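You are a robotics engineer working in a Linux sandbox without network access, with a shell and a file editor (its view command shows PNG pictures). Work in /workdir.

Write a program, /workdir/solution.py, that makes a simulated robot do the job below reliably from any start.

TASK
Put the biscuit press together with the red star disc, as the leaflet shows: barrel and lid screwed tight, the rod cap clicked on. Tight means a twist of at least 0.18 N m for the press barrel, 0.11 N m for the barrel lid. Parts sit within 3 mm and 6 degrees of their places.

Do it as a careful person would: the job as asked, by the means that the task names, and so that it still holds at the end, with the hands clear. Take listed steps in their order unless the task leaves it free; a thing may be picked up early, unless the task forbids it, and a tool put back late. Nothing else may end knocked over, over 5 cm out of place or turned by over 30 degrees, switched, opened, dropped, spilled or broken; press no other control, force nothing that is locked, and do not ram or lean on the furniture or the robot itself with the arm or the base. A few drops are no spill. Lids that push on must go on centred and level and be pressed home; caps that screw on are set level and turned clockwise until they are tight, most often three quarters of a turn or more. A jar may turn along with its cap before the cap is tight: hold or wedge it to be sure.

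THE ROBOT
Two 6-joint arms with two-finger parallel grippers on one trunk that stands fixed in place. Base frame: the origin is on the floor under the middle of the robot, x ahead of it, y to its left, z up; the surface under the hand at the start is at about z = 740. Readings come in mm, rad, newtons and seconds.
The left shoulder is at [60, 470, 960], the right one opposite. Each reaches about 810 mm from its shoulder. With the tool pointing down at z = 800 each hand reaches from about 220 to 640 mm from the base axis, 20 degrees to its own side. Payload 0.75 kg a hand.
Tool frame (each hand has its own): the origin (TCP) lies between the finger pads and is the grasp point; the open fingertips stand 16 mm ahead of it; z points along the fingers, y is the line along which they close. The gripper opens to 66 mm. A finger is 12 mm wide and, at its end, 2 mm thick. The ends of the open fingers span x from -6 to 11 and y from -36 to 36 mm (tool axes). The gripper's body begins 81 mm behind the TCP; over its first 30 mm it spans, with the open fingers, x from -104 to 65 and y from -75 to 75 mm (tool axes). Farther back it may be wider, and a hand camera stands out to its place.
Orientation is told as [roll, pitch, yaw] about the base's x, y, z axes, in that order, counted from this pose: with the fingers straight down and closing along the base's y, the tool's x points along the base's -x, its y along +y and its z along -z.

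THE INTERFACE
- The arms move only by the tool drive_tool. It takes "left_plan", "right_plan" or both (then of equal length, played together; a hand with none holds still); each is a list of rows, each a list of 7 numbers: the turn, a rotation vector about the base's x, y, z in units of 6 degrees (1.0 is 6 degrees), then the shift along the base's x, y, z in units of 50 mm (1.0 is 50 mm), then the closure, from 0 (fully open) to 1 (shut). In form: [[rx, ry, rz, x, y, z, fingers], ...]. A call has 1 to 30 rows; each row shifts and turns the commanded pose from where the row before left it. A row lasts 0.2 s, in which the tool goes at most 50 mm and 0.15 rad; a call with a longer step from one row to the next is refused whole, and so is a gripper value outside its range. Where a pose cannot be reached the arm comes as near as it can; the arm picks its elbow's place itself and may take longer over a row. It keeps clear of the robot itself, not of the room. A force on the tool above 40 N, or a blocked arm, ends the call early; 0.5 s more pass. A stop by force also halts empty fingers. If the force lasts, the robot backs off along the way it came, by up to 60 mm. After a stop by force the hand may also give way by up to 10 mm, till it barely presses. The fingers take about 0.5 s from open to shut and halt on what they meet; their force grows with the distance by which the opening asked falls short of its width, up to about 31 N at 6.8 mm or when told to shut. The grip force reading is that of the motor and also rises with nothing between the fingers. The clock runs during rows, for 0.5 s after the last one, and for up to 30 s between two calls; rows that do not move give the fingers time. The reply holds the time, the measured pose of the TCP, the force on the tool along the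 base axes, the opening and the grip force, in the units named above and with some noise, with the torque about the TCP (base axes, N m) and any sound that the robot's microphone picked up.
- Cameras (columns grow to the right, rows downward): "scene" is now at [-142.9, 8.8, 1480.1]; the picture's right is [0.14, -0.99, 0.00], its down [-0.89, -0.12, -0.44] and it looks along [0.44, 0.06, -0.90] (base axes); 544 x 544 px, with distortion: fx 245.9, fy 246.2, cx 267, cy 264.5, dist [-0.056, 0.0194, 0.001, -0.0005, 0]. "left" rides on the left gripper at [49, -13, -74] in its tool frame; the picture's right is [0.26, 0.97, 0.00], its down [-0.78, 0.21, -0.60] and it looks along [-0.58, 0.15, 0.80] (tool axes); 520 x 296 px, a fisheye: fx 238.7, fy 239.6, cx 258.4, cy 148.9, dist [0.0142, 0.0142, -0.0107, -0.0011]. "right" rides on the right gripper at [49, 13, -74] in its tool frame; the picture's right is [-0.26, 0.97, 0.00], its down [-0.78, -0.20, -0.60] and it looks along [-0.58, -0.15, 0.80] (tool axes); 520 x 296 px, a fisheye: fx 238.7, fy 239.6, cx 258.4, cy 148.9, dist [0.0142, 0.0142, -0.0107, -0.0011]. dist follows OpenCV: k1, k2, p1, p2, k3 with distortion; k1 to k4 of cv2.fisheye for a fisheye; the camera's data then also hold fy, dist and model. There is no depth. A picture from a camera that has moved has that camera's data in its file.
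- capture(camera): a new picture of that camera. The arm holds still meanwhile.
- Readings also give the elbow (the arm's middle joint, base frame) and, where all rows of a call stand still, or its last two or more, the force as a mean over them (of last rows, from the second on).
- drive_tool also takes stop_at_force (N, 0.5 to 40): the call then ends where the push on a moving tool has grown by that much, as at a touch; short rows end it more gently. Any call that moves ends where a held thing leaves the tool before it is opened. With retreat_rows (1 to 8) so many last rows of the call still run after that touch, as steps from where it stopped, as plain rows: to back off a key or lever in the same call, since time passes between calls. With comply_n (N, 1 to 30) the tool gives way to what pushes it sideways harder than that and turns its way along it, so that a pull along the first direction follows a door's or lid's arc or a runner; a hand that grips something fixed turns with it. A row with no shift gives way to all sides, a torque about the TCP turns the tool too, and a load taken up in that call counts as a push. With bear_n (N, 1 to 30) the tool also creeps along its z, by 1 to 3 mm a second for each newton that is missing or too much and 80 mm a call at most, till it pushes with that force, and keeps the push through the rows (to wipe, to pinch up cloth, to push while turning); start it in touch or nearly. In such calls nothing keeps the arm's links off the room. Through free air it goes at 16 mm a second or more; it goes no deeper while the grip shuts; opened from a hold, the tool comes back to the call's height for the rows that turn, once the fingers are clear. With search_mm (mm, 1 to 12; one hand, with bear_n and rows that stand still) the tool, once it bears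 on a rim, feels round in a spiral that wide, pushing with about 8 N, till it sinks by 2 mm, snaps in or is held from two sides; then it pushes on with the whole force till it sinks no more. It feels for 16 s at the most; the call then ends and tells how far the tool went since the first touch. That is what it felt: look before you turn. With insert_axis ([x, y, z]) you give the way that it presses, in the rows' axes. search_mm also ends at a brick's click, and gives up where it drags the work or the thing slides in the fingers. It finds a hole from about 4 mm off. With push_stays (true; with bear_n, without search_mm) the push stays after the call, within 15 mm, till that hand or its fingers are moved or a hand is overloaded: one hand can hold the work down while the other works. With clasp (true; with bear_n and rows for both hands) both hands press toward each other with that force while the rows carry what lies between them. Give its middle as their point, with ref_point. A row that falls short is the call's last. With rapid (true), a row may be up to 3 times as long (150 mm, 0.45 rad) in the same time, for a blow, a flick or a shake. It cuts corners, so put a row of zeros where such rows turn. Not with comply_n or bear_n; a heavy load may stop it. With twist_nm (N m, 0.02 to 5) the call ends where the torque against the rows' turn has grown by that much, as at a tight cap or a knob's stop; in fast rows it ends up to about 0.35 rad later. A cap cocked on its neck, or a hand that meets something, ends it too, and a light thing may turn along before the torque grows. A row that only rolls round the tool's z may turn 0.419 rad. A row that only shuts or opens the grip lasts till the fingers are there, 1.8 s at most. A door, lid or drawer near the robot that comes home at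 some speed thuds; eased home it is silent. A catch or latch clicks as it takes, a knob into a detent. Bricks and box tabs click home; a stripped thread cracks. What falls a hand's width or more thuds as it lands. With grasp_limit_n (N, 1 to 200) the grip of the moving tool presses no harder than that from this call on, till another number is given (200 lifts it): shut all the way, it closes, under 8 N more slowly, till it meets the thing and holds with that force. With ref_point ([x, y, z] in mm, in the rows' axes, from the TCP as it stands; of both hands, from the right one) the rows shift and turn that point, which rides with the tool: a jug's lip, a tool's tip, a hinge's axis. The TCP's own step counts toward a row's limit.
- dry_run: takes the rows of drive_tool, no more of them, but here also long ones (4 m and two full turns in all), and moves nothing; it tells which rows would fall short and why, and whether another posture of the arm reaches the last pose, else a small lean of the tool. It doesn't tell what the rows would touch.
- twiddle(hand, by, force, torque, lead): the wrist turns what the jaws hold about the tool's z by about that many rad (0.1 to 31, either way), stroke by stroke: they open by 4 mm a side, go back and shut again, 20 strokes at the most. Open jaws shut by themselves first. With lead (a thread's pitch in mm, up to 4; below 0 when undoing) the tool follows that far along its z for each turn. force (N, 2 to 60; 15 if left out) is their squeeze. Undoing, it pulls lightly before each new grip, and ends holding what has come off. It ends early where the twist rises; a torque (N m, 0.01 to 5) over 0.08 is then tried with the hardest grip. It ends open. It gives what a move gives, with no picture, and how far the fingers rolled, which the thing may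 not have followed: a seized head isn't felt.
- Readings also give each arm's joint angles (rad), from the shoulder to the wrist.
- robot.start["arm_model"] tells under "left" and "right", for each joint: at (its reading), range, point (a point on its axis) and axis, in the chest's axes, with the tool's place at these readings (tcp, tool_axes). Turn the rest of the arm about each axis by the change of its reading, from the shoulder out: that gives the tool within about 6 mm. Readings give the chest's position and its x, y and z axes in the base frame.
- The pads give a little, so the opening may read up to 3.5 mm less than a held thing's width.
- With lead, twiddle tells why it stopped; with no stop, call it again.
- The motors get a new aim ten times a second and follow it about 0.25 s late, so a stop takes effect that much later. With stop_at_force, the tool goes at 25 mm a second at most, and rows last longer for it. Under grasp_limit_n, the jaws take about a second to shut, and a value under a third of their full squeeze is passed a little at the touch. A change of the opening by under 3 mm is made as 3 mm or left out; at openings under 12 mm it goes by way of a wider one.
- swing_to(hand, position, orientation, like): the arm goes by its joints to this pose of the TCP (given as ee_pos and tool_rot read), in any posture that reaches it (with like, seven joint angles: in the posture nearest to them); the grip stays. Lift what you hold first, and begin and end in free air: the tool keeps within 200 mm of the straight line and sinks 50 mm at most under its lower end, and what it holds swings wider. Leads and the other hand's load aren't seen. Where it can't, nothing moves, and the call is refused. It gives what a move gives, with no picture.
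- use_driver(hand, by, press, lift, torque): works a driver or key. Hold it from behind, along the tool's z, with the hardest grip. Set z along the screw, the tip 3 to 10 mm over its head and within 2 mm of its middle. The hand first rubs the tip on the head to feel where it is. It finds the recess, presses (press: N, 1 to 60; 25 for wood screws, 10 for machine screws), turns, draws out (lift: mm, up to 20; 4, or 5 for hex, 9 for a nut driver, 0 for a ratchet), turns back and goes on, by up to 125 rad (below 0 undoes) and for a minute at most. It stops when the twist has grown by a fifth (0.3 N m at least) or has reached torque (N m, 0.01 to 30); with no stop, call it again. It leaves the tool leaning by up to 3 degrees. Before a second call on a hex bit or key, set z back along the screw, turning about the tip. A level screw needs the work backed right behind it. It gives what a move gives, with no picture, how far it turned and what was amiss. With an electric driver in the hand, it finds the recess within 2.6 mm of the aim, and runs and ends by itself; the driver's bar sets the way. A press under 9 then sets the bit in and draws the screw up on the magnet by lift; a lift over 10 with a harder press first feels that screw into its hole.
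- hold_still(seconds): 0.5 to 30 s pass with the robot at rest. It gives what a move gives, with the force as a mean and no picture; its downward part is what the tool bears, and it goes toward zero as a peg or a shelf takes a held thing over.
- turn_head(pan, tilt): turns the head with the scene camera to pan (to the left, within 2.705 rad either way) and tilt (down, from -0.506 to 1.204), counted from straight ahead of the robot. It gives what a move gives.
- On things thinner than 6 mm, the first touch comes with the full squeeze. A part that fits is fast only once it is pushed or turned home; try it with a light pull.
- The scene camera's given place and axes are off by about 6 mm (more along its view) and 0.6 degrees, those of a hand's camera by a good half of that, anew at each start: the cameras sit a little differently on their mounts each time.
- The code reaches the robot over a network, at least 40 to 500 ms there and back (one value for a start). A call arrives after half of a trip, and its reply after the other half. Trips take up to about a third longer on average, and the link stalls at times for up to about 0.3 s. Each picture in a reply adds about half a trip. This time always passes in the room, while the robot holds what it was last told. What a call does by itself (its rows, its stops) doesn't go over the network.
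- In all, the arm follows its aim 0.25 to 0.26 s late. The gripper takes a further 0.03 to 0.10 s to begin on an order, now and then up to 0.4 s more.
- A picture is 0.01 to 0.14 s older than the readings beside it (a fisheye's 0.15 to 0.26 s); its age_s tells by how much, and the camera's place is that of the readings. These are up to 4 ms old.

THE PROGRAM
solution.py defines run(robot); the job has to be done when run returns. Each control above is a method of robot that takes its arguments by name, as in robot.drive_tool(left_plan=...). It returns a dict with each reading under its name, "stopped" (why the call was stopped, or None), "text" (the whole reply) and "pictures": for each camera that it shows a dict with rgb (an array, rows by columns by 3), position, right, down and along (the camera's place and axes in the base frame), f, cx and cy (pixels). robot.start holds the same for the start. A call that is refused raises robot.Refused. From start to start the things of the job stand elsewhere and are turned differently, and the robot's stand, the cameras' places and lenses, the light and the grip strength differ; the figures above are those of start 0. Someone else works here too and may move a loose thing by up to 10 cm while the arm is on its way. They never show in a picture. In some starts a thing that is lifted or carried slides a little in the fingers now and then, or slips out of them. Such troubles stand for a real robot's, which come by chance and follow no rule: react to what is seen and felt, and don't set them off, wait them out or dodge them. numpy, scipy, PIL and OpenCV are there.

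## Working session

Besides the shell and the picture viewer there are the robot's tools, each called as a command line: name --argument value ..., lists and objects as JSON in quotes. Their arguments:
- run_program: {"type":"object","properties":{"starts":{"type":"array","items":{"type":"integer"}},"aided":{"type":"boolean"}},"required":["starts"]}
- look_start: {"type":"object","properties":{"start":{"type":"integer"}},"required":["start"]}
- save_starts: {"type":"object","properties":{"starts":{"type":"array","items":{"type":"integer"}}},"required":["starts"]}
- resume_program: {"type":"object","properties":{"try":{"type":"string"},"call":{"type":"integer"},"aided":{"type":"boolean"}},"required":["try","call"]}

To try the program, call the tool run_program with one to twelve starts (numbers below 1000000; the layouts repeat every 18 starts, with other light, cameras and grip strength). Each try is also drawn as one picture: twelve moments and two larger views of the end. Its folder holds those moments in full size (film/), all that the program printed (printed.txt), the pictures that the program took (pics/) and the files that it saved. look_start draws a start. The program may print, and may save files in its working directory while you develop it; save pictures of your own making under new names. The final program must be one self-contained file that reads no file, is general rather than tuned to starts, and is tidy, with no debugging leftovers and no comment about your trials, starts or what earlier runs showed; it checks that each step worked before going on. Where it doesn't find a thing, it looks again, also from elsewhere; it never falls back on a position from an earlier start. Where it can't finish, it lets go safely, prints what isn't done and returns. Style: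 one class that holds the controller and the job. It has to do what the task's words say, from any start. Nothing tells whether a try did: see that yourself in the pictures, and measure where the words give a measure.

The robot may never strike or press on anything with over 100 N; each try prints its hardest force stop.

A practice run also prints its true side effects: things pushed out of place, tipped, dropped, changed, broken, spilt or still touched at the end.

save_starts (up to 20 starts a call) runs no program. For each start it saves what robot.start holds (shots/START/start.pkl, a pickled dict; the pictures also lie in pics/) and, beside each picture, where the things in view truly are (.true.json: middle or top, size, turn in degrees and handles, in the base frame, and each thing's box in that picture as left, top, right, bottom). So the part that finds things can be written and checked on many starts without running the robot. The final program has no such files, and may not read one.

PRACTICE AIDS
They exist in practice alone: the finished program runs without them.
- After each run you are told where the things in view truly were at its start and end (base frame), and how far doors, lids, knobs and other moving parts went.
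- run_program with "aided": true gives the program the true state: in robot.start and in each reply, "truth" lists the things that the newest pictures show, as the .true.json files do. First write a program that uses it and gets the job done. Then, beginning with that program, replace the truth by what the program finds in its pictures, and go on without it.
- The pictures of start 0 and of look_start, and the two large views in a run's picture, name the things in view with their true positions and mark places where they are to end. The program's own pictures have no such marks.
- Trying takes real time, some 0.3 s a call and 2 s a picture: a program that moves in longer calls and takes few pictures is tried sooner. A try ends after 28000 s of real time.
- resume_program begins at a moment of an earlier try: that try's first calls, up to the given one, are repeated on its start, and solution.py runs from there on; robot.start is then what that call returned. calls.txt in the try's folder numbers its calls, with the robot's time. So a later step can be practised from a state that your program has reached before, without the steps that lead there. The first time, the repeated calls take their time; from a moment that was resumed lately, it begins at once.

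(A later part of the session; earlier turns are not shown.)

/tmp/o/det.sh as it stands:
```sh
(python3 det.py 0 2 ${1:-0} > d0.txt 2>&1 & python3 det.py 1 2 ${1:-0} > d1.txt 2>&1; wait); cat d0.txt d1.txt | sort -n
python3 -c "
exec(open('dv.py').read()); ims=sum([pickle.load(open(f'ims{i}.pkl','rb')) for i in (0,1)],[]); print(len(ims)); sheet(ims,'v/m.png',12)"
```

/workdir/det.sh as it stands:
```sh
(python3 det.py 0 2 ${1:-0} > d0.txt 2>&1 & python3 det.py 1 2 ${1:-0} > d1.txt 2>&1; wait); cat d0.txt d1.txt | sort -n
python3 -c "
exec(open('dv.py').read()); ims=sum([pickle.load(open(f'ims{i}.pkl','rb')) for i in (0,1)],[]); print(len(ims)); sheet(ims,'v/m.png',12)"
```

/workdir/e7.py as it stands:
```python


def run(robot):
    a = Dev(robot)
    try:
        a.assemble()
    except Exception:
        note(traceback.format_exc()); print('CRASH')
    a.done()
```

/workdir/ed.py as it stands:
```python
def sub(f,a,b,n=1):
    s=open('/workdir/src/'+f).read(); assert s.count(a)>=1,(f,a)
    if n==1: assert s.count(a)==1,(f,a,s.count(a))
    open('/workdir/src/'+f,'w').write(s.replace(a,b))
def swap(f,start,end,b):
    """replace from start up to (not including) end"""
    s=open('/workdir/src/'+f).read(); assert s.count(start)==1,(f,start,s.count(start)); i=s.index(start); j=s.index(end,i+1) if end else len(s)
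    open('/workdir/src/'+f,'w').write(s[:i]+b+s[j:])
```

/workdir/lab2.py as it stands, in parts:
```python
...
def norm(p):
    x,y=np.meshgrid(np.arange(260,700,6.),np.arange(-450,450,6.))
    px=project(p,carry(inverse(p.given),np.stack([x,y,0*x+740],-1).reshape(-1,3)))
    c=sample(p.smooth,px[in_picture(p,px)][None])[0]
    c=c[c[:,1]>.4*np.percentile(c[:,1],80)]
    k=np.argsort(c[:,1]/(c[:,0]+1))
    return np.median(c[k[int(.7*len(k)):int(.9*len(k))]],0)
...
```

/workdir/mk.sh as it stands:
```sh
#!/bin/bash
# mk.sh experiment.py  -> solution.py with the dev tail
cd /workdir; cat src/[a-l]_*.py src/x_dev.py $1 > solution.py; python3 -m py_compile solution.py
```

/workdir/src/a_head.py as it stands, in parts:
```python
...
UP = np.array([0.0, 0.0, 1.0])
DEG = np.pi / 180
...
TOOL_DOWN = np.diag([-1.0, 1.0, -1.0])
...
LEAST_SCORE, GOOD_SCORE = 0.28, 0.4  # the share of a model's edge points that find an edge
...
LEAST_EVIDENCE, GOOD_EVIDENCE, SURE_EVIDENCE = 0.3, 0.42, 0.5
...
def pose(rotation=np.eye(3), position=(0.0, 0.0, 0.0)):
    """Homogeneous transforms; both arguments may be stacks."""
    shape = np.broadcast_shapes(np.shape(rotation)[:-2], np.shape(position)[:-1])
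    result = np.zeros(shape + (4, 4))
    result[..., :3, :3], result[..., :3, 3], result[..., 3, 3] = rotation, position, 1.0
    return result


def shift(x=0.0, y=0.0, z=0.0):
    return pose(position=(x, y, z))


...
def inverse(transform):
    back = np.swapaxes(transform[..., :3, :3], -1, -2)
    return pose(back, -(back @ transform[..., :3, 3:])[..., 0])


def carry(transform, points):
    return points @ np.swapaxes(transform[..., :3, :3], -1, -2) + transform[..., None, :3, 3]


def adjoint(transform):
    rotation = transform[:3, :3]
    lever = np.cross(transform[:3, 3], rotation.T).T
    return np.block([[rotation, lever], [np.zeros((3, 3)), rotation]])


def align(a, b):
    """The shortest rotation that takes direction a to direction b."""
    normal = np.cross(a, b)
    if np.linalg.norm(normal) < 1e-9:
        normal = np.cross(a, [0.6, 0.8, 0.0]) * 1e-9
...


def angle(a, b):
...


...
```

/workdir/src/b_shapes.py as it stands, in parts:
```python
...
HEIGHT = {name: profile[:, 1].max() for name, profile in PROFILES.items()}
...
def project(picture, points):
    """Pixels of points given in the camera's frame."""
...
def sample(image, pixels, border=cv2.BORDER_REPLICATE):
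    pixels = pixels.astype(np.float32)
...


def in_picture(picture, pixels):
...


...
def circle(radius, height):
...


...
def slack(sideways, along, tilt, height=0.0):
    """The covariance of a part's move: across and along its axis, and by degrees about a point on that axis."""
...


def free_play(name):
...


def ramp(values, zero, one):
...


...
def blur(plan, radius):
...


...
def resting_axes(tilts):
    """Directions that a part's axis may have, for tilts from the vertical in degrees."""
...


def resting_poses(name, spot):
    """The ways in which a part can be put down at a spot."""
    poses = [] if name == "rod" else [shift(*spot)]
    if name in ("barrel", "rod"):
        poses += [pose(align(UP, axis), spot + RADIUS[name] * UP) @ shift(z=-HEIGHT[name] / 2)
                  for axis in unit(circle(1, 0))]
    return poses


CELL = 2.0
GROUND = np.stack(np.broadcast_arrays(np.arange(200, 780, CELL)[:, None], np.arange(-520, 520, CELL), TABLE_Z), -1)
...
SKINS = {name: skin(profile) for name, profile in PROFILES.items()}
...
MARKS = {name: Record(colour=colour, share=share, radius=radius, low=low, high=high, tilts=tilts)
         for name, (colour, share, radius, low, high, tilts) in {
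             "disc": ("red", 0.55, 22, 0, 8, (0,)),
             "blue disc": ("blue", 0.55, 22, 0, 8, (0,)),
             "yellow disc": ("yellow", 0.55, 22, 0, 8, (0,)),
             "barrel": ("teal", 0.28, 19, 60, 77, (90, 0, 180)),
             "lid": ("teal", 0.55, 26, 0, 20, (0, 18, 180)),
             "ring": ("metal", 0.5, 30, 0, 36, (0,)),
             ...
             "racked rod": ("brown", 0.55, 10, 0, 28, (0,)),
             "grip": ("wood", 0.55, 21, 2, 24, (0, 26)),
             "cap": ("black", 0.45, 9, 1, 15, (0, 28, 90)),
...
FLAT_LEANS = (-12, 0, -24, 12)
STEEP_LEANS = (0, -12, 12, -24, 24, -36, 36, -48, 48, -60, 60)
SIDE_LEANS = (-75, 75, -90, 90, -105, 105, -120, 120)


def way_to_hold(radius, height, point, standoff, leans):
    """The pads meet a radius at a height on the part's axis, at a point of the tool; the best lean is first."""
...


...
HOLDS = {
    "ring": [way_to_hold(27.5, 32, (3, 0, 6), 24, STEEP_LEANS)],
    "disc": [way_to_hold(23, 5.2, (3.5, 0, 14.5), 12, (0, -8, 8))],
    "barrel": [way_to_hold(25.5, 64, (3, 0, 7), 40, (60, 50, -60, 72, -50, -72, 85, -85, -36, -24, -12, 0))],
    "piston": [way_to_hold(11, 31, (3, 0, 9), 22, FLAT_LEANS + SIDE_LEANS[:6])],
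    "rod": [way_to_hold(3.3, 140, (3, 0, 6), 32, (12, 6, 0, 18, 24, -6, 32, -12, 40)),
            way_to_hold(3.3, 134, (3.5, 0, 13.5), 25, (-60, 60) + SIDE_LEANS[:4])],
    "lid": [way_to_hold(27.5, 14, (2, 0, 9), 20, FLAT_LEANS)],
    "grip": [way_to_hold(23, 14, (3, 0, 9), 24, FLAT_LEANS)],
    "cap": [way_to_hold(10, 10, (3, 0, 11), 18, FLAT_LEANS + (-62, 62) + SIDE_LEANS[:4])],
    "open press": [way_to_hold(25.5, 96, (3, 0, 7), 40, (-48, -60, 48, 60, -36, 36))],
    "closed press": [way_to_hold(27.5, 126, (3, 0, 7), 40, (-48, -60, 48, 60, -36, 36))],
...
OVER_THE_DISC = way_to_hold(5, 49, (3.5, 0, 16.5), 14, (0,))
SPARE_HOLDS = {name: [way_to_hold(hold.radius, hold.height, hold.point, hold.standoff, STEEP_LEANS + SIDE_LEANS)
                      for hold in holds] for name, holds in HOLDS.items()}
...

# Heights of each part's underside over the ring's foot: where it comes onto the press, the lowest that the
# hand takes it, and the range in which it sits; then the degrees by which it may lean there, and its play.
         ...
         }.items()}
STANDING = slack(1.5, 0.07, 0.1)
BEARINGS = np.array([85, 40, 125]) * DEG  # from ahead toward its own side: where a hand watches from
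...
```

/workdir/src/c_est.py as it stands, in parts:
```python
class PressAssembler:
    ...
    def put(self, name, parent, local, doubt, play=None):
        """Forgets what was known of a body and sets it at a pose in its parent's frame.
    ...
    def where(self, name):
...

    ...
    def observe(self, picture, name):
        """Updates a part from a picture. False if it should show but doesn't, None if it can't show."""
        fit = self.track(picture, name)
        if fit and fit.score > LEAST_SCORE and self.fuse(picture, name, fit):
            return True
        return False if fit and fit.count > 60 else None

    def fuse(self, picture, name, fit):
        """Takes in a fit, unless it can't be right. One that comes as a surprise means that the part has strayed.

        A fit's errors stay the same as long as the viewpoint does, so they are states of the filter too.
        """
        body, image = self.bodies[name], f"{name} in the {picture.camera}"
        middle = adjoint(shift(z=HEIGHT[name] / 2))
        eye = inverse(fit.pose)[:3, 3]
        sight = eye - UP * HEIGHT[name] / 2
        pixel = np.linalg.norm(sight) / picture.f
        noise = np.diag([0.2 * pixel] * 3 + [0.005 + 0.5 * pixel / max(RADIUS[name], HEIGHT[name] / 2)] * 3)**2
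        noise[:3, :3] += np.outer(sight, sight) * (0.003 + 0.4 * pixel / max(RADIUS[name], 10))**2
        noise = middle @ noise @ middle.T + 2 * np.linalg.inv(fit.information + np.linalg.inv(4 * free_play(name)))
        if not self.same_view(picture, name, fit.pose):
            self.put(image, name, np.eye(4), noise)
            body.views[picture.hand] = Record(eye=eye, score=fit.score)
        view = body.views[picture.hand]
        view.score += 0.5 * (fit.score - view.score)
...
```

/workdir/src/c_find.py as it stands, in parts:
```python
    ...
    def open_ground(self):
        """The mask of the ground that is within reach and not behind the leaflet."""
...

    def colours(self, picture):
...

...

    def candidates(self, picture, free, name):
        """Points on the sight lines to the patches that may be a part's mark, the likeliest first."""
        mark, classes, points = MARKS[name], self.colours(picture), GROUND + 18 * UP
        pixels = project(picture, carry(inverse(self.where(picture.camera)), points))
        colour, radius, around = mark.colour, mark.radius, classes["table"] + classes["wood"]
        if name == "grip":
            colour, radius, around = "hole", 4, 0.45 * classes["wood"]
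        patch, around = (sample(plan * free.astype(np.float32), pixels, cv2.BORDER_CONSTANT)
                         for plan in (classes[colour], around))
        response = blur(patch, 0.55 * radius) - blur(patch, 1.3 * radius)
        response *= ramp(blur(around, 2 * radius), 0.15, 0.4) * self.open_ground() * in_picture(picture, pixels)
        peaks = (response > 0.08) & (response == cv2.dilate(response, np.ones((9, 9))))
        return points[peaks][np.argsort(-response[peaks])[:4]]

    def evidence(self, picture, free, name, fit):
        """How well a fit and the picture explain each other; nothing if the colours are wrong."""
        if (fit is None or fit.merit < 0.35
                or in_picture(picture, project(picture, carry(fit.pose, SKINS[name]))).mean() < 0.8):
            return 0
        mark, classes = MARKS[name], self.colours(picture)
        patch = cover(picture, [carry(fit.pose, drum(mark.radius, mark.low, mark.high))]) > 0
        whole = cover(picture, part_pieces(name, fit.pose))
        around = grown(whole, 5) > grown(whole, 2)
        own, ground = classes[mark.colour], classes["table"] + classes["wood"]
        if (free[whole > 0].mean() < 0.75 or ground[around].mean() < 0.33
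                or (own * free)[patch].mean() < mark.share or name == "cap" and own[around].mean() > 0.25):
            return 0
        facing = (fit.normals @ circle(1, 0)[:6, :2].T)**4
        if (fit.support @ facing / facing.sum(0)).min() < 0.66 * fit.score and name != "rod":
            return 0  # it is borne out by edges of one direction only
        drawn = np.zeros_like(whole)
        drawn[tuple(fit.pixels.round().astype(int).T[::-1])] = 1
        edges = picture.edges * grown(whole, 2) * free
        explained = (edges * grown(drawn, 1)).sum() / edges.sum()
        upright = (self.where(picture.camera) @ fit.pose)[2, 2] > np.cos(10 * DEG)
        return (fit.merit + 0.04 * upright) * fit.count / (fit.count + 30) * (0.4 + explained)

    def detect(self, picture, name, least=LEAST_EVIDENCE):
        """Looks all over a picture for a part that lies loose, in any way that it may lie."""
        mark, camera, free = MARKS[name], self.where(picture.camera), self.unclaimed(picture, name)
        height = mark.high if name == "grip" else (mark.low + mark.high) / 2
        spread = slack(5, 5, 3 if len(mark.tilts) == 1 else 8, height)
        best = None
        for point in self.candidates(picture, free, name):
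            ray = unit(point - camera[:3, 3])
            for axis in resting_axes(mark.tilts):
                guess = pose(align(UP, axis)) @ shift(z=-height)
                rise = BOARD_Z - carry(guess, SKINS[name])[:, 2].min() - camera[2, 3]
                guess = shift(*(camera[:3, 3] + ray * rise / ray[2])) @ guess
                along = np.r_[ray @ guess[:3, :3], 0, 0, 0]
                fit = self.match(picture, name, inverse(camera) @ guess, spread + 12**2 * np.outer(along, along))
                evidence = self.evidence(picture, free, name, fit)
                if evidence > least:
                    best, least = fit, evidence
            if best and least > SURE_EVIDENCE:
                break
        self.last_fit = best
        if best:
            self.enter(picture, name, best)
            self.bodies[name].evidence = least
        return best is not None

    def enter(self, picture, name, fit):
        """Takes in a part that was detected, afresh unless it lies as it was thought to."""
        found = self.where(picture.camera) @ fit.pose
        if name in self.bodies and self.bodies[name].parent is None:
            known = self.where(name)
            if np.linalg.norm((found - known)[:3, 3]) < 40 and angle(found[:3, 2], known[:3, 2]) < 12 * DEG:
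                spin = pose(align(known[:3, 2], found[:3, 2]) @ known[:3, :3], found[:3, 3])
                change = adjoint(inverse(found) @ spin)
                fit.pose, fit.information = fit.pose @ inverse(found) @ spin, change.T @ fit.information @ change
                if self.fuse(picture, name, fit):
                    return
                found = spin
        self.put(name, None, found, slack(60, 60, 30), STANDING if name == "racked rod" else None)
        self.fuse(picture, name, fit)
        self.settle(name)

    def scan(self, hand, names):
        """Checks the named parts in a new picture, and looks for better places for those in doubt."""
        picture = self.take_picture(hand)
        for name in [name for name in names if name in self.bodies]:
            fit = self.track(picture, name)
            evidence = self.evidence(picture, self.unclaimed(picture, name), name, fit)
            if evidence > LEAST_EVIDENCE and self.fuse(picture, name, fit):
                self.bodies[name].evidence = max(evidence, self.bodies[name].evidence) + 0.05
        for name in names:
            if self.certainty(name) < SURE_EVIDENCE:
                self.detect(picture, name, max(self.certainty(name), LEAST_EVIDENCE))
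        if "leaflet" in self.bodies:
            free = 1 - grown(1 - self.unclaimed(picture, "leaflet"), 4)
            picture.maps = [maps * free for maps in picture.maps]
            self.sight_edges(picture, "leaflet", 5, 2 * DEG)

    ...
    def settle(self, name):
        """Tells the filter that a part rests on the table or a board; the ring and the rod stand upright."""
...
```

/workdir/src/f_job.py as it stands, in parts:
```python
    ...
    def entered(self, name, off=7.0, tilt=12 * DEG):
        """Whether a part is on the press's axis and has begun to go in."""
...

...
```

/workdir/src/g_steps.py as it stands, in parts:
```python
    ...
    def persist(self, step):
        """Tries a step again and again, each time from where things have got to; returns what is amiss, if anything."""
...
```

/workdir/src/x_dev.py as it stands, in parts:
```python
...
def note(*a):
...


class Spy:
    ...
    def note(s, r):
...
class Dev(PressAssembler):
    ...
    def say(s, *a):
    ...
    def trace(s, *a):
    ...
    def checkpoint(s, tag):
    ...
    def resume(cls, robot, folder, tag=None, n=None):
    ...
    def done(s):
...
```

```bash
cd /workdir && grep -E "SETBACK|thud|STOPPED" runs/01[89]_start*/log.txt runs/020_start*/log.txt | cut -c6-190 | awk -F: '{c[$1]++; if (c[$1]<=4) print}'; cat runs/020_start80/calls.txt | sed -n '445,456p' | cut -c1-250
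```

```text
018_start39/log.txt:  #306 drive_tool STOPPED stopped in row 7 (right hand): the force on the tool passed its limit at 40 N (the readings are from after the stop); the commanded pose is
019_start54/log.txt:  #279 drive_tool STOPPED stopped in row 3 (right hand): the force on the tool passed its limit at 43 N (the readings are from after the stop); the commanded pose is
019_start54/log.txt:  #280 drive_tool STOPPED stopped in row 7 (right hand): the force on the tool passed its limit at 40 N (the readings are from after the stop); the commanded pose is
019_start54/log.txt:  #281 drive_tool STOPPED stopped in row 4 (right hand): the force on the tool passed its limit at 45 N (the readings are from after the stop); the commanded pose is
019_start54/log.txt:  #282 drive_tool STOPPED stopped in row 4 (right hand): the force on the tool passed its limit at 53 N (the readings are from after the stop); the commanded pose is
019_start56/log.txt:#68 t144 SETBACK fit_disc the disc doesn't sit right
019_start56/log.txt:#85 t177 SETBACK fit_disc the disc isn't between the fingers
019_start56/log.txt:#101 t211 SETBACK fit_disc the disc isn't between the fingers
019_start56/log.txt:#122 t253 SETBACK fit_disc the disc isn't between the fingers
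019_start58/log.txt:  #51 drive_tool STOPPED stopped in row 5 (left hand): the held thing left the tool; the commanded pose is now the measured one | time: 118.3 left_ee_pos: [385.1, 24
019_start58/log.txt:#51 t118 SETBACK fit_disc the left arm was stopped on its way
019_start58/log.txt:#54 t124 SETBACK fit_disc the disc isn't between the fingers
019_start58/log.txt:  #308 SOUND heard: thud
019_start60/log.txt:#16 t51 SETBACK fit_disc the ring isn't where it was seen
019_start60/log.txt:#358 t781 SETBACK fit_lid the open press doesn't show
019_start60/log.txt:#454 t965 SETBACK fit_lid the lid doesn't show
019_start60/log.txt:#458 t970 SETBACK fit_lid there is no clear way for the left hand
019_start61/log.txt:#71 t162 SETBACK fit_disc the disc doesn't sit right
019_start61/log.txt:#91 t210 SETBACK fit_disc the disc isn't between the fingers
019_start61/log.txt:#104 t232 SETBACK fit_disc the disc isn't between the fingers
019_start61/log.txt:#124 t267 SETBACK fit_disc the disc isn't between the fingers
019_start62/log.txt:#76 t188 SETBACK fit_disc the disc doesn't sit right
019_start62/log.txt:#86 t221 SETBACK fit_disc the disc isn't where it was seen
019_start62/log.txt:#102 t251 SETBACK fit_disc the disc isn't between the fingers
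019_start62/log.txt:#109 t276 SETBACK fit_disc the disc isn't where it was seen
019_start63/log.txt:#44 t117 SETBACK fit_disc the disc doesn't sit right
019_start63/log.txt:#66 t168 SETBACK fit_disc the disc isn't between the fingers
019_start63/log.txt:#84 t210 SETBACK fit_disc the disc isn't between the fingers
019_start63/log.txt:#98 t244 SETBACK fit_disc the disc isn't between the fingers
019_start67/log.txt:  #304 SOUND heard: thud
019_start67/log.txt:#305 t683 SETBACK fit_rod the rod doesn't sit right
019_start67/log.txt:#324 t722 SETBACK fit_rod the rod isn't between the fingers
019_start67/log.txt:#344 t761 SETBACK fit_rod the rod isn't between the fingers
019_start68/log.txt:#71 t171 SETBACK fit_disc the disc doesn't sit right
019_start68/log.txt:#81 t200 SETBACK fit_disc the disc isn't where it was seen
019_start68/log.txt:#94 t224 SETBACK fit_disc the disc isn't between the fingers
019_start68/log.txt:#110 t254 SETBACK fit_disc the disc isn't between the fingers
019_start70/log.txt:#576 t1158 SETBACK fit_grip the grip doesn't go in
020_start77/log.txt:  #31 drive_tool STOPPED stopped in row 1 (left hand): the held thing left the tool; the commanded pose is now the measured one | time: 86.9 left_ee_pos: [432.0, 19.
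020_start77/log.txt:#31 t87 SETBACK fit_disc the left arm was stopped on its way
020_start77/log.txt:#34 t93 SETBACK fit_disc the ring isn't between the fingers
020_start77/log.txt:  #474 drive_tool STOPPED stopped in row 9 (right hand): the held thing left the tool; the commanded pose is now the measured one | time: 1149.1 left_ee_pos: [254.5,
020_start80/log.txt:  #458 drive_tool STOPPED stopped in row 29 (right hand): the held thing left the tool; the commanded pose is now the measured one | time: 969.5 left_ee_pos: [254.7,
020_start80/log.txt:  #458 SOUND heard: thud
020_start80/log.txt:#458 t970 SETBACK fit_grip the right arm was stopped on its way
020_start80/log.txt:  #459 SOUND heard: thud
020_start82/log.txt:#16 t45 SETBACK fit_disc the ring isn't where it was seen
020_start83/log.txt:#74 t168 SETBACK fit_disc the disc doesn't sit right
020_start83/log.txt:#93 t208 SETBACK fit_disc the disc isn't between the fingers
020_start83/log.txt:#117 t251 SETBACK fit_disc the disc stands aslant in the ring
020_start85/log.txt:#525 t1207 SETBACK fit_cap the cap isn't where it was seen
020_start86/log.txt:#211 t516 SETBACK fit_piston the piston isn't where it was seen
020_start86/log.txt:#320 t768 SETBACK fit_rod the rod doesn't sit right
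020_start87/log.txt:#77 t180 SETBACK fit_disc the disc doesn't sit right
020_start87/log.txt:#91 t216 SETBACK fit_disc the disc isn't between the fingers
020_start87/log.txt:#111 t260 SETBACK fit_disc the disc isn't between the fingers
020_start87/log.txt:#138 t311 SETBACK fit_disc the disc stands aslant in the ring
445 937.4 s drive_tool
446 939.2 s drive_tool
447 945.0 s drive_tool
448 945.1 s capture
449 950.8 s drive_tool
450 950.8 s capture
451 953.6 s drive_tool
452 953.6 s capture
453 955.6 s drive_tool
454 957.0 s drive_tool
455 959.5 s drive_tool
456 959.6 s capture
```

```bash
cd /workdir && grep -A22 -B8 "#474 drive" runs/020_start77/log.txt | cut -c1-220; grep -A14 -B6 "#51 drive" runs/019_start58/log.txt | cut -c1-220;  grep -A14 -B3 "#31 drive" runs/020_start77/log.txt | cut -c1-220
```

```text
#461 t1113 CHECKPOINT fit_lid
#461 t1113 plan grip right cost 0.5 lean -12 h 14 w 66.0 [ 0.5  0.6  1.5  0.1  1.2 -2.7]
#466 t1135 r grip 0.53/306 d1.0,4.7 s2
#468 t1138 r grip 0.46/374 d0.6,0.6 s0
#470 t1141 grip grip at [0.4 0.3 1.6] axis [-11.5   0.6 -56.1]
#471 t1143    width 44.4 25.9
#472 t1146 r grip 0.55/419 d0.2,0.3 s0
#473 t1146 r grip 0.55/378 d0.4,0.6 s1
  #474 drive_tool STOPPED stopped in row 9 (right hand): the held thing left the tool; the commanded pose is now the measured one | time: 1149.1 left_ee_pos: [254.5, 364.5, 1060.6] left_tool_rot: [0.052, -0.15, -0.803] l
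#474 t1149 SETBACK fit_grip the right arm was stopped on its way
#477 t1155 SETBACK fit_grip the grip isn't between the fingers
#477 t1155 FIND grip
#481 t1167 plan grip right cost 0.4 lean -12 h 14 w 66.0 [ 0.6  0.4  1.9  0.1  0.6 -0.1]
#482 t1173 r leaflet 0.83/99 d0.0,0.0 s0
#484 t1180 r grip 0.56/318 d2.6,1.0 s2
#486 t1183 r grip 0.58/371 d1.4,1.2 s2
#489 t1187 grip grip at [0.7 0.2 1.3] axis [-12.3   0.1 -56. ]
#490 t1189    width 44.4 25.9
#491 t1192 r grip 0.66/428 d0.8,0.7 s1
#492 t1192 r grip 0.56/378 d1.0,0.5 s1
#497 t1209 l closed press 0.76/227 d2.0,0.1 s0 | rod 0.46/99 d2.1,0.2 s0 | grip 0.43/208 d1.4,0.8 s1
#502 t1227 l closed press 0.65/278 d1.2,0.2 s0 | rod 0.64/73 d0.4,0.2 s0 | grip 0.43/114 d1.2,1.0 s1
#503 t1227 r closed press 0.69/134 d1.3,0.1 s1 | rod 0.60/51 d0.2,0.1 s0 | grip 0.54/375 d0.2,0.4 s8
#503 t1227 miss [-0.   0.8 12.1] 0.34
#509 t1239 l closed press 0.65/276 d0.5,0.1 s0 | rod 0.65/52 d0.8,0.1 s0 | grip 0.50/116 d0.6,0.4 s1
#510 t1239 r closed press 0.68/170 d0.7,0.1 s0 | rod 0.60/33 d0.2,0.0 s0 | grip 0.59/373 d0.2,0.4 s3
#510 t1239 miss [-0.2  0.3 -0.3] 1.02
#511 t1242 sank grip 200 [ -0.7   1.3 192.7] [-0.4, -2.4, -0.8] [('grip', [297.0, -23.0, 944.0], 2, 27.0), ('ring', [298.0, -24.0, 760.0], 0, 73.0)]
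#512 t1245 lowered grip 180.73 0 [ -1.4   1.2 180.9] [1.8, 3.6, -0.2] [('grip', [297.0, -23.0, 932.0], 1, 27.0), ('ring', [298.0, -24.0, 760.0], 0, 73.0)]
#513 t1247 lowered grip 168.94 0.1 [ -1.3   1.1 168.2] [0.5, 0.4, 1.8] [('grip', [297.0, -23.0, 919.0], 1, 27.0), ('ring', [298.0, -24.0, 760.0], 0, 73.0)]
#514 t1249 lowered grip 165 0.0 [ -0.6   2.1 167.7] [1.9, 4.0, 1.0] [('grip', [298.0, -23.0, 919.0], 0, 27.0), ('ring', [298.0, -24.0, 760.0], 0, 73.0)]
#42 t104 l disc 0.69/134 d4.0,4.1 s4
#44 t107 l disc 0.63/178 d0.5,2.2 s2
#47 t111 grip disc at [ 0.2 -0.2 -0.1] axis [  0.4  -0.1 -57.3]
#48 t113    width 43.0 33.0
#49 t115 l disc 0.58/196 d0.6,2.0 s4
#50 t115 l disc 0.67/149 d1.0,1.4 s1
  #51 drive_tool STOPPED stopped in row 5 (left hand): the held thing left the tool; the commanded pose is now the measured one | time: 118.3 left_ee_pos: [385.1, 242.8, 848.4] left_tool_rot: [-0.075, 0.028, -0.751] left
#51 t118 SETBACK fit_disc the left arm was stopped on its way
#54 t124 SETBACK fit_disc the disc isn't between the fingers
#54 t124 FIND disc
#57 t130 detected disc 0.50 [382.4 250.3 748.4] tilt 0
#57 t130 plan disc left cost 0.6 lean 0 h 5.2 w 66.0 [-0.6  0.4  1.9 -0.1  0.8  0.5]
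#57 t130 plan disc left cost 0.6 lean 0 h 5.2 w 66.0 [-0.6  0.4  1.9 -0.1  0.8  0.5]
#58 t136 l disc 0.75/70 d0.0,0.0 s4 | leaflet 0.82/139 d0.0,0.0 s0
#60 t139 l disc 0.67/153 d9.1,3.0 s18
#63 t143 l disc 0.58/188 d4.8,10.1 s40
#66 t147 grip disc at [ 0.6 -0.   0.1] axis [  1.7  -0.9 -57.3]
#67 t149    width 43.8 33.1
#68 t152 l disc 0.65/196 d0.7,8.3 s28
#69 t152 l disc 0.64/164 d0.9,5.1 s6
#78 t180 r ring 0.43/440 d5.4,0.3 s1 | disc 0.55/67 d3.4,4.1 s7
#28 t82    width 53.8 25.9
#29 t85 l ring 0.59/841 d0.6,0.3 s1
#30 t85 l ring 0.57/809 d0.9,0.3 s1
  #31 drive_tool STOPPED stopped in row 1 (left hand): the held thing left the tool; the commanded pose is now the measured one | time: 86.9 left_ee_pos: [432.0, 19.7, 808.1] left_tool_rot: [0.038, -0.243, -0.55] left_ft
#31 t87 SETBACK fit_disc the left arm was stopped on its way
#31 t87 site [310.   0. 740.] [118.4  27.   25.3]
#34 t93 SETBACK fit_disc the ring isn't between the fingers
#34 t93 FIND ring
#37 t99 detected ring 0.65 [431.8  28.7 748. ] tilt 0
#37 t99 l ring 0.58/359 d0.0,0.0 s27 | leaflet 0.84/86 d0.0,0.0 s0
#37 t99 site [310.   0. 740.] [123.1  28.2   8.7]
#37 t99 plan ring left cost 0.4 lean -12 h 32 w 66.0 [-0.9  0.7  1.2  0.   1.   0.2]
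#40 t110 l ring 0.63/615 d14.8,0.1 s35
#42 t114 l ring 0.62/729 d3.0,0.4 s3
#44 t116 grip ring at [-0.4 -0.1 -0.6] axis [-12.1   0.3 -56. ]
#45 t118    width 54.0 26.1
#46 t121 l ring 0.57/866 d1.1,0.2 s1
#47 t121 l ring 0.57/811 d1.5,0.2 s3
```

```bash
cd /workdir && cp -r src old/src_029 && cat > p1.py <<'E'
from ed import *
B='src/b_shapes.py'
swap(B,'def resting_poses','CELL = 2.0','''def resting_poses(name, spot):
    """The ways in which a part can be put down at a spot."""
    tilts = [tilt for tilt in MARKS[name].tilts if 45 < tilt < 135 or tilt == 0 and name != "rod"]
    poses = [pose(align(UP, axis), spot) @ shift(z=-HEIGHT[name] / 2) for axis in resting_axes(tilts)]
    return [shift(z=spot[2] - carry(part, SKINS[name])[:, 2].min()) @ part for part in poses]


''')
sub(B,'"lid": ("teal", 0.55, 26, 0, 20, (0, 18, 180)),','"lid": ("teal", 0.55, 26, 0, 20, (0, 18, 180, 90)),')
sub(B,'"grip": ("wood", 0.55, 21, 2, 24, (0, 26)),','"grip": ("wood", 0.55, 21, 2, 24, (0, 26, 90)),')
sub(B,'''SIDE_LEANS = (-75, 75, -90, 90, -105, 105, -120, 120)
''','''SIDE_LEANS = (-90, 90, -75, 75, -105, 105)
BACK_LEANS = (-120, 120, -132, 132, -138, 138, -144, 144)
''')
sub(B,'FLAT_LEANS + SIDE_LEANS[:6])],','FLAT_LEANS + SIDE_LEANS)],')
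sub(B,'''    "lid": [way_to_hold(27.5, 14, (2, 0, 9), 20, FLAT_LEANS)],
    "grip": [way_to_hold(23, 14, (3, 0, 9), 24, FLAT_LEANS)],
    "cap": [way_to_hold(10, 10, (3, 0, 11), 18, FLAT_LEANS + (-62, 62) + SIDE_LEANS[:4])],
''','''    "lid": [way_to_hold(27.5, 14, (2, 0, 9), 20, FLAT_LEANS), way_to_hold(27.5, 10, (3, 0, 9), 34, SIDE_LEANS)],
    "grip": [way_to_hold(23, 14, (3, 0, 9), 24, FLAT_LEANS), way_to_hold(23, 12, (3, 0, 9), 30, SIDE_LEANS)],
    "cap": [way_to_hold(10, 10, (3, 0, 11), 18, FLAT_LEANS), way_to_hold(10, 8, (3.5, 0, 12), 18, SIDE_LEANS)],
''')
swap(B,'SPARE_HOLDS = {','# Heights of each','''
# The holds with which a part can at least be moved.
SPARE_HOLDS = {name: [way_to_hold(hold.radius, hold.height, hold.point, hold.standoff,
                                  STEEP_LEANS + SIDE_LEANS + BACK_LEANS) for hold in holds]
               for name, holds in HOLDS.items()}
SPARE_HOLDS["barrel"] += [way_to_hold(23.2, height, (3, 0, 7), 40, SIDE_LEANS) for height in (42, 28, 16, 90)]
SPARE_HOLDS["piston"].append(way_to_hold(20, 6.5, (3, 0, 9), 30, SIDE_LEANS + BACK_LEANS))
SPARE_HOLDS["rod"].append(way_to_hold(5, 80, (3.5, 0, 13), 20, SIDE_LEANS))

''')
sub(B,'''STANDING = slack''','''CAP_OVER = pose(TOOL_DOWN, HEIGHT["cap"] * UP)
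STANDING = slack''')

C='src/c_est.py'
sub(C,'''        if fit and fit.score > LEAST_SCORE and self.fuse(picture, name, fit):
            return True
        return False if fit and fit.count > 60 else None
''','''        if fit and fit.score > LEAST_SCORE and self.fuse(picture, name, fit):
            if name == "cap" and not self.entered(name):
                self.check_cap(picture, fit.pose)
            return True
        return False if fit and fit.count > 60 else None

    def check_cap(self, picture, seen):
        """Only its hole tells the cap's ends apart, and that shows only in an end that faces up to the light."""
        cap, rise = self.bodies["cap"], self.where("cap")[2, 2]
        end = HEIGHT["cap"] * (rise > 0)
        eye = inverse(seen)[:3, 3] - end * UP
        pixels = project(picture, carry(seen, np.array([circle(1.5, end), circle(6.5, end)])))
        middle, rim = sample(picture.smooth.mean(2), pixels)
        self.trace('cap end', rise, np.sign(rise) * eye[2] * picture.f / (eye @ eye), np.median(middle), rim.min(), np.median(rim))
        if abs(rise) < 0.8 or np.sign(rise) * eye[2] * picture.f < 0.4 * eye @ eye or rim.min() < 12:
            return
        if np.median(middle) < 0.6 * rim.min() if rise > 0 else np.median(middle) > 0.9 * np.median(rim):
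            self.put("cap", cap.parent, cap.local @ CAP_OVER, free_play("cap"))
            self.bodies["cap"].evidence = SURE_EVIDENCE
            raise RuntimeError("the cap is the other way up")
''')
F='src/c_find.py'
swap(F,'    def enter(self','    def scan(self','''    def enter(self, picture, name, fit):
        """Takes in a part that was detected, afresh unless it lies as it was thought to."""
        found, as_known = self.where(picture.camera) @ fit.pose, False
        if name in self.bodies and self.bodies[name].parent is None:
            known = self.where(name)
            same = found @ CAP_OVER if name == "cap" and found[:3, 2] @ known[:3, 2] < -0.7 else found
            same = pose(align(known[:3, 2], same[:3, 2]) @ known[:3, :3], same[:3, 3])
            change, found = inverse(found) @ same, same
            fit.pose, fit.information = fit.pose @ change, adjoint(change).T @ fit.information @ adjoint(change)
            as_known = np.linalg.norm((found - known)[:3, 3]) < 40 and angle(found[:3, 2], known[:3, 2]) < 12 * DEG
        if not (as_known and self.fuse(picture, name, fit)):
            self.put(name, None, found, slack(60, 60, 30), STANDING if name == "racked rod" else None)
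            self.fuse(picture, name, fit)
            self.settle(name)

''')
swap(F,'    def candidates(self','    def evidence(self','''    def candidates(self, picture, free, name):
        """Points on the sight lines to the patches that may be a part's mark, each with its height on the part."""
        mark, classes, points = MARKS[name], self.colours(picture), GROUND + 18 * UP
        pixels = project(picture, carry(inverse(self.where(picture.camera)), points))
        signs = [(mark.colour, mark.radius, (mark.low + mark.high) / 2, classes["table"] + classes["wood"])]
        if name == "grip":  # on a board, only its hole gives it away
            signs.insert(0, ("hole", 4, mark.high, 0.45 * classes["wood"]))
        for colour, radius, height, around in signs:
            patch, around = (sample(plan * free.astype(np.float32), pixels, cv2.BORDER_CONSTANT)
                             for plan in (classes[colour], around))
            response = blur(patch, 0.55 * radius) - blur(patch, 1.3 * radius)
            response *= ramp(blur(around, 2 * radius), 0.15, 0.4) * self.open_ground() * in_picture(picture, pixels)
            peaks = (response > 0.08) & (response == cv2.dilate(response, np.ones((9, 9))))
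            yield from ((point, height) for point in points[peaks][np.argsort(-response[peaks])[:4]])

''')
sub(F,'''        height = mark.high if name == "grip" else (mark.low + mark.high) / 2
        spread = slack(5, 5, 3 if len(mark.tilts) == 1 else 8, height)
        best = None
        for point in self.candidates(picture, free, name):
''','''        best = None
        for point, height in self.candidates(picture, free, name):
            spread = slack(5, 5, 3 if len(mark.tilts) == 1 else 8, height)
''')
E
python3 p1.py && ./mk.sh e7.py && cp d0.txt d0.prev && cp d1.txt d1.prev && time bash det.sh | cut -c1-260
```

```text
Traceback (most recent call last):
  File "/workdir/p1.py", line 3, in <module>
    swap(B,'def resting_poses','CELL = 2.0','''def resting_poses(name, spot):
    ~~~~^^^^^^^^^^^^^^^^^^^^^^^^^^^^^^^^^^^^^^^^^^^^^^^^^^^^^^^^^^^^^^^^^^^^^
  File "/workdir/ed.py", line 7, in swap
    s=open('/workdir/src/'+f).read(); assert s.count(start)==1,(f,start,s.count(start)); i=s.index(start); j=s.index(end,i+1) if end else len(s)
      ~~~~^^^^^^^^^^^^^^^^^^^
FileNotFoundError: [Errno 2] No such file or directory: '/workdir/src/src/b_shapes.py'
```

```bash
cd /workdir && cat ed.py && sed -i "s#'src/#'#" p1.py && python3 p1.py && ./mk.sh e7.py && cp d0.txt d0.prev && cp d1.txt d1.prev && time bash det.sh | cut -c1-260
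```

```text
def sub(f,a,b,n=1):
    s=open('/workdir/src/'+f).read(); assert s.count(a)>=1,(f,a)
    if n==1: assert s.count(a)==1,(f,a,s.count(a))
    open('/workdir/src/'+f,'w').write(s.replace(a,b))
def swap(f,start,end,b):
    """replace from start up to (not including) end"""
    s=open('/workdir/src/'+f).read(); assert s.count(start)==1,(f,start,s.count(start)); i=s.index(start); j=s.index(end,i+1) if end else len(s)
    open('/workdir/src/'+f,'w').write(s[:i]+b+s[j:])
0 leaflet [-1. -2.] 1.1 0.80/62 0.42/41 0.71/154 0.57/75 | disc2 0.52 6,0 | blue2 0.59 6,0 | yell2 0.58 5,1 | barr3 0.54 4,-1 | lid3 0.75 4,1 | ring2 0.54 4,0 | pist2 0.70 4,-3 | rack5 0.59 5,0 | grip2 0.50 5,3 | cap2 0.61 5,3 58
1 leaflet [2. 5.] 2.1 0.81/52 0.49/40 0.67/92 0.40/66 | disc2 0.47 6,1 | blue2 0.53 5,0 | yell2 0.43 5,1 | barr2 0.56 5,2 | lid MISSING | ring3 0.61 2,0 | pist2 0.60 3,-0 | rack5 0.62 1,0 | grip5 0.55 3,7 | cap5 0.56 2,1 26
2 | disc2 0.44 15,1 | blue2 0.49 13,0 | yell5 0.39 12,1 | barr2 0.47 13,2 | lid5 0.81 21,3 | ring3 0.43 16,0 | pist2 0.58 13,-7 | rack5 0.65 23,0 | grip5 0.61 21,4 | cap5 0.44 16,-5 30
3 leaflet [1. 8.] 0.8 0.79/62 0.57/53 0.74/103 0.55/113 | disc2 0.55 8,1 | blue2 0.54 8,1 | yell2 0.62 6,1 | barr3 0.51 11,-1 | lid5 0.80 9,1 | ring5 0.58 6,0 | pist2 0.75 6,0 | rack5 0.63 10,0 | grip5 0.38 203,88!! | cap5 0.58 8,3 61
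4 leaflet [21. -0.] -1.0 0.46/43 0.78/37 0.42/76 0.66/68 | disc2 0.46 7,1 | blue2 0.50 7,0 | yell5 0.42 10,1 | barr2 0.46 13,5 | lid3 0.59 14,1 | ring3 0.54 11,0 | pist2 0.53 10,2 | rack5 0.58 20,0 | grip5 0.46 16,-2 | cap5 0.49 18,2 41
5 leaflet [-2. -5.] -1.1 0.52/42 0.82/55 0.50/70 0.70/73 | disc2 0.46 9,2 | blue2 0.51 3,0 | yell2 0.35 2,2 | barr2 0.49 2,3 | lid5 0.85 5,1 | ring3 0.53 4,0 | pist2 0.64 2,2 | rack5 0.63 4,0 | grip5 0.62 4,2 | cap5 0.62 4,2 23
6 leaflet [ 19. -12.] -2.3 - 0.82/69 0.79/35 0.65/105 | disc2 0.53 11,0 | blue2 0.53 12,1 | yell2 0.38 13,2 | barr2 0.45 12,2 | lid3 0.77 11,1 | ring2 0.62 9,0 | pist2 0.73 14,3 | rack5 0.72 13,0 | grip5 0.74 13,4 | cap5 0.48 14,4 24
7 leaflet [ 5. -6.] -0.9 0.77/43 0.67/53 0.72/107 0.62/67 | disc2 0.57 11,0 | blue2 0.56 13,1 | yell2 0.64 9,1 | barr2 0.53 12,0 | lid3 0.74 7,-1 | ring5 0.55 9,0 | pist2 0.64 9,2 | rack5 0.74 10,0 | grip5 0.55 9,-1 | cap5 0.55 10,2 22
8 leaflet [4. 8.] 0.1 0.76/58 0.55/49 0.66/125 0.60/101 | disc2 0.49 11,0 | blue2 0.55 12,1 | yell2 0.53 8,1 | barr3 0.37 12,-3 | lid3 0.72 8,2 | ring2 0.44 6,0 | pist2 0.60 9,3 | rack5 0.71 2,0 | grip5 0.67 3,5 | cap2 0.42 7,6 25
9 leaflet [-6.  4.] 0.8 0.81/61 0.50/48 0.72/85 0.52/79 | disc2 0.55 10,0 | blue2 0.49 11,1 | yell2 0.53 11,1 | barr2 0.55 9,1 | lid5 0.85 12,1 | ring2 0.70 12,0 | pist2 0.67 10,-1 | rack5 0.70 14,0 | grip5 0.63 12,9 | cap5 0.56 15,3 20
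10 leaflet [ 4. -3.] -4.0 0.62/50 0.58/49 0.39/93 0.43/68 | disc2 0.46 11,1 | blue2 0.50 12,0 | yell2 0.39 10,3 | barr2 0.43 10,0 | lid5 0.78 12,3 | ring MISSING | pist2 0.53 11,-3 | rack5 0.68 10,0 | grip2 0.55 459,50!! | cap5 0.57 10,1 22
11 leaflet [-3. -3.] -2.2 0.52/51 0.79/63 0.48/104 0.66/97 | disc2 0.59 6,1 | blue2 0.55 7,1 | yell2 0.57 5,1 | barr2 0.50 5,0 | lid3 0.47 4,1 | ring5 0.53 3,0 | pist2 0.60 5,0 | rack5 0.67 8,0 | grip5 0.66 6,9 | cap5 0.52 6,1 23
12 leaflet [-2.  8.] 1.9 0.83/64 0.62/54 0.78/119 0.64/111 | disc2 0.53 9,0 | blue2 0.62 11,1 | yell2 0.59 7,0 | barr2 0.54 9,1 | lid3 0.80 6,1 | ring2 0.74 3,0 | pist3 0.71 12,1 | rack5 0.67 6,0 | grip5 0.59 6,4 | cap2 0.42 3,4 29
13 leaflet [ 0. -8.] -1.0 0.65/55 0.83/54 0.59/84 0.73/66 | disc2 0.49 6,1 | blue2 0.52 5,1 | yell2 0.52 7,1 | barr2 0.31 7,3 | lid5 0.89 9,0 | ring3 0.56 7,0 | pist2 0.68 10,-5 | rack5 0.65 9,0 | grip5 0.59 8,2 | cap5 0.31 10,5 34
14 leaflet [-0.  0.] 0.1 0.83/59 0.51/43 0.79/78 0.55/80 | disc2 0.50 4,1 | blue2 0.58 4,1 | yell2 0.57 3,1 | barr2 0.40 1,-1 | lid5 0.77 4,1 | ring5 0.59 2,0 | pist2 0.71 1,1 | rack5 0.60 2,0 | grip2 0.44 5,5 | cap5 0.52 6,1 44
15 leaflet [-4.  3.] -0.1 0.64/50 0.82/55 0.59/106 0.65/71 | disc2 0.49 5,1 | blue2 0.48 4,0 | yell2 0.48 3,2 | barr2 0.49 4,-2 | lid3 0.73 14,0 | ring3 0.68 3,0 | pist2 0.65 9,-1 | rack5 0.74 4,0 | grip5 0.64 2,8 | cap5 0.57 4,4 27
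16 leaflet [ 6. -5.] 0.2 0.83/52 0.58/51 0.80/112 0.53/83 | disc2 0.54 6,0 | blue2 0.60 5,1 | yell2 0.67 7,1 | barr2 0.35 5,-3 | lid3 0.77 7,1 | ring5 0.61 5,0 | pist2 0.74 5,1 | rack5 0.70 8,0 | grip2 0.53 7,1 | cap5 0.60 8,5 16
17 leaflet [ 2. -5.] -0.1 0.79/50 0.64/56 0.73/110 0.61/66 | disc2 0.49 6,1 | blue2 0.54 6,1 | yell2 0.60 6,1 | barr2 0.50 6,5 | lid5 0.82 5,2 | ring2 0.54 4,0 | pist2 0.62 8,-1 | rack5 0.68 6,0 | grip6 0.65 5,3 | cap5 0.62 6,4 46
15
real	4m49.903s
user	9m21.114s
sys	0m2.533s
```

```bash
cd /workdir && cat d0.prev d1.prev | sort -n | cut -c1-260 | grep -E "^(1|3|10|13) "
```

```text
1 leaflet [3. 5.] 1.9 0.81/51 0.49/40 0.66/89 0.40/66 | disc2 0.47 6,1 | blue2 0.53 5,0 | yell2 0.43 5,1 | barr2 0.56 4,2 | lid MISSING | ring3 0.61 2,0 | pist2 0.60 3,-0 | rack5 0.63 1,0 | grip5 0.55 3,7 | cap5 0.57 2,1 15
3 leaflet [1. 9.] 0.8 0.78/62 0.56/54 0.74/103 0.55/115 | disc2 0.55 8,1 | blue2 0.54 8,1 | yell2 0.62 6,1 | barr3 0.51 11,-1 | lid5 0.80 9,1 | ring5 0.58 6,0 | pist2 0.75 6,0 | rack5 0.63 11,0 | grip MISSING | cap5 0.58 9,3 28
10 leaflet [18.  3.] -2.8 0.62/50 0.58/49 0.57/93 0.43/68 | disc2 0.46 8,1 | blue2 0.50 9,0 | yell2 0.39 7,3 | barr2 0.43 6,1 | lid5 0.79 9,3 | ring MISSING | pist2 0.53 8,-3 | rack5 0.68 7,0 | grip5 0.44 10,-3 | cap5 0.57 7,1 22
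13 leaflet [-1. -9.] -1.0 0.66/55 0.83/54 0.58/84 0.73/66 | disc2 0.49 6,1 | blue2 0.52 5,1 | yell2 0.52 7,1 | barr2 0.31 7,3 | lid5 0.89 10,0 | ring3 0.56 8,0 | pist2 0.68 11,-5 | rack5 0.65 10,0 | grip5 0.59 9,2 | cap5 0.32 10,5 25
```

View /workdir/v/m.png

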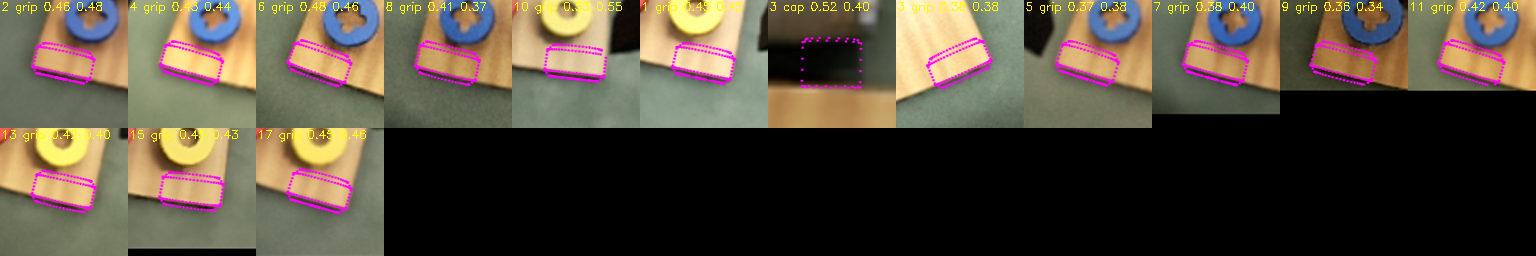

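```bash
cd /workdir && cat > p2.py <<'E'
from ed import *
F='c_find.py'
sub(F,'''        own, ground = classes[mark.colour], classes["table"] + classes["wood"]
        if (free[whole > 0].mean() < 0.75 or ground[around].mean() < 0.33
                or (own * free)[patch].mean() < mark.share or name == "cap" and own[around].mean() > 0.25):
            return 0
''','''        own, ground = classes[mark.colour], classes["table"] + classes["wood"]
        if free[whole > 0].mean() < 0.75 or ground[around].mean() < 0.33 or (own * free)[patch].mean() < mark.share:
            return 0
        rise = (self.where(picture.camera) @ fit.pose)[2, 2]
        if own[around].mean() > 0.25 and (name == "cap" or name == "grip" and rise < 0.7):
            return 0  # it is the corner of a shadow or a board
''')
sub(F,'''        upright = (self.where(picture.camera) @ fit.pose)[2, 2] > np.cos(10 * DEG)
        return (fit.merit + 0.04 * upright) * fit.count''','''        return (fit.merit + 0.04 * (rise > np.cos(10 * DEG))) * fit.count''')
E
python3 p2.py && ./mk.sh e7.py && time bash det.sh | cut -c1-260 | grep -E '!!|MISS|^[0-9]+$'
cat > e8.py <<'E'


def run(robot):
    a = Dev.resume(robot, '020_start85', tag='fit_grip')
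    try:
        flipped = []
        lift = a.lift
        def wrong(hand, name):
            lift(hand, name)
            if name == 'cap' and not flipped:
                flipped.append(1); cap = a.bodies['cap']
                a.put('cap', cap.parent, cap.local @ CAP_OVER, free_play('cap')); a.bodies['cap'].evidence = .5
            return hand
        a.lift = wrong
        a.say(a.persist(a.fit_cap)); a.checkpoint('fit_cap'); a.persist(a.stand_clear)
    except Exception:
        note(traceback.format_exc()); print('CRASH')
    a.done()
E
./mk.sh e8.py
```

```text
1 leaflet [-1.  4.] 1.4 0.81/51 0.49/40 0.64/93 0.40/66 | disc2 0.47 5,1 | blue2 0.53 5,0 | yell2 0.43 5,1 | barr2 0.56 5,2 | lid MISSING | ring3 0.61 2,0 | pist2 0.60 3,-0 | rack5 0.63 1,0 | grip5 0.55 2,7 | cap5 0.57 2,0 24
3 leaflet [1. 8.] 0.8 0.79/62 0.57/54 0.74/103 0.55/113 | disc2 0.55 8,1 | blue2 0.54 8,1 | yell2 0.62 6,1 | barr3 0.50 12,-1 | lid5 0.80 9,1 | ring5 0.58 6,0 | pist2 0.75 6,0 | rack5 0.63 10,0 | grip MISSING | cap5 0.58 8,3 59
10 leaflet [ 4. -3.] -4.0 0.62/50 0.58/49 0.41/94 0.44/68 | disc2 0.46 11,1 | blue2 0.50 11,0 | yell2 0.39 10,3 | barr2 0.43 10,0 | lid5 0.79 11,3 | ring MISSING | pist2 0.53 11,-3 | rack5 0.68 11,0 | grip5 0.52 11,-3 | cap5 0.57 10,0 34
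2
real	5m14.363s
user	9m57.789s
sys	0m2.783s
```

resume_program --try "020_start85" --call 514 --aided true

```text
start 85: the program crashed; ended at 1644 s after 260 calls; force stops 0; side effects: none; picture: runs/030_start85/film.png
truly, at the start (base frame, mm): biscuit press foot ring middle [397.0, -24.0, 760.0], turned 106.0 degrees; red star disc middle [340.0, 240.0, 760.0], turned -90.0 degrees; piston middle [519.0, 297.0, 765.0], turned -81.0 degrees; plunger rod middle [455.0, -255.0, 827.0], turned -90.0 degrees; wooden palm grip middle [390.0, -280.0, 760.0], turned -83.0 degrees; press barrel middle [426.0, 346.0, 772.0], turned 45.0 degrees; barrel lid middle [460.0, -189.0, 758.0], turned 66.0 degrees; rod cap middle [277.0, -278.0, 750.0], turned 80.0 degrees; yellow round disc middle [340.0, 175.0, 760.0], turned -90.0 degrees; parts board middle [400.0, 240.0, 748.0], turned -90.0 degrees; blue flower disc middle [340.0, 305.0, 760.0], turned -90.0 degrees; parts board middle [400.0, -200.0, 759.0], turned -90.0 degrees; leaflet middle [661.0, -11.0, 873.0], turned -86.0 degrees
truly, at the end (base frame, mm): biscuit press foot ring middle [302.0, -10.0, 760.0], turned 76.0 degrees; plunger rod middle [302.0, -10.0, 861.0], turned 23.0 degrees; wooden palm grip middle [302.0, -10.0, 919.0], turned -157.0 degrees; press barrel middle [302.0, -10.0, 818.0], turned 90.0 degrees; barrel lid middle [302.0, -10.0, 866.0], turned 64.0 degrees; rod cap middle [302.0, -10.0, 939.0], turned 115.0 degrees; blue flower disc middle [340.0, 305.0, 760.0], turned -90.0 degrees; yellow round disc middle [340.0, 175.0, 760.0], turned -90.0 degrees; parts board middle [400.0, 240.0, 748.0], turned -90.0 degrees; parts board middle [400.0, -200.0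, 759.0], turned -90.0 degrees
Traceback (most recent call last):
  File "solution.py", line 2134, in run
    a.done()
    ~~~~~~^^
  File "solution.py", line 2115, in done
    pickle.dump(dict(states=s.states, calls=s.robot.calls, end=s.snapshot(), points=s.points, maps=s.bare_table), open('log.pkl', 'wb'))
    ~~~~~~~~~~~^^^^^^^^^^^^^^^^^^^^^^^^^^^^^^^^^^^^^^^^^^^^^^^^^^^^^^^^^^^^^^^^^^^^^^^^^^^^^^^^^^^^^^^^^^^^^^^^^^^^^^^^^^^^^^^^^^^^^^^^^
AttributeError: Can't get local object 'run.<locals>.wrong'
```

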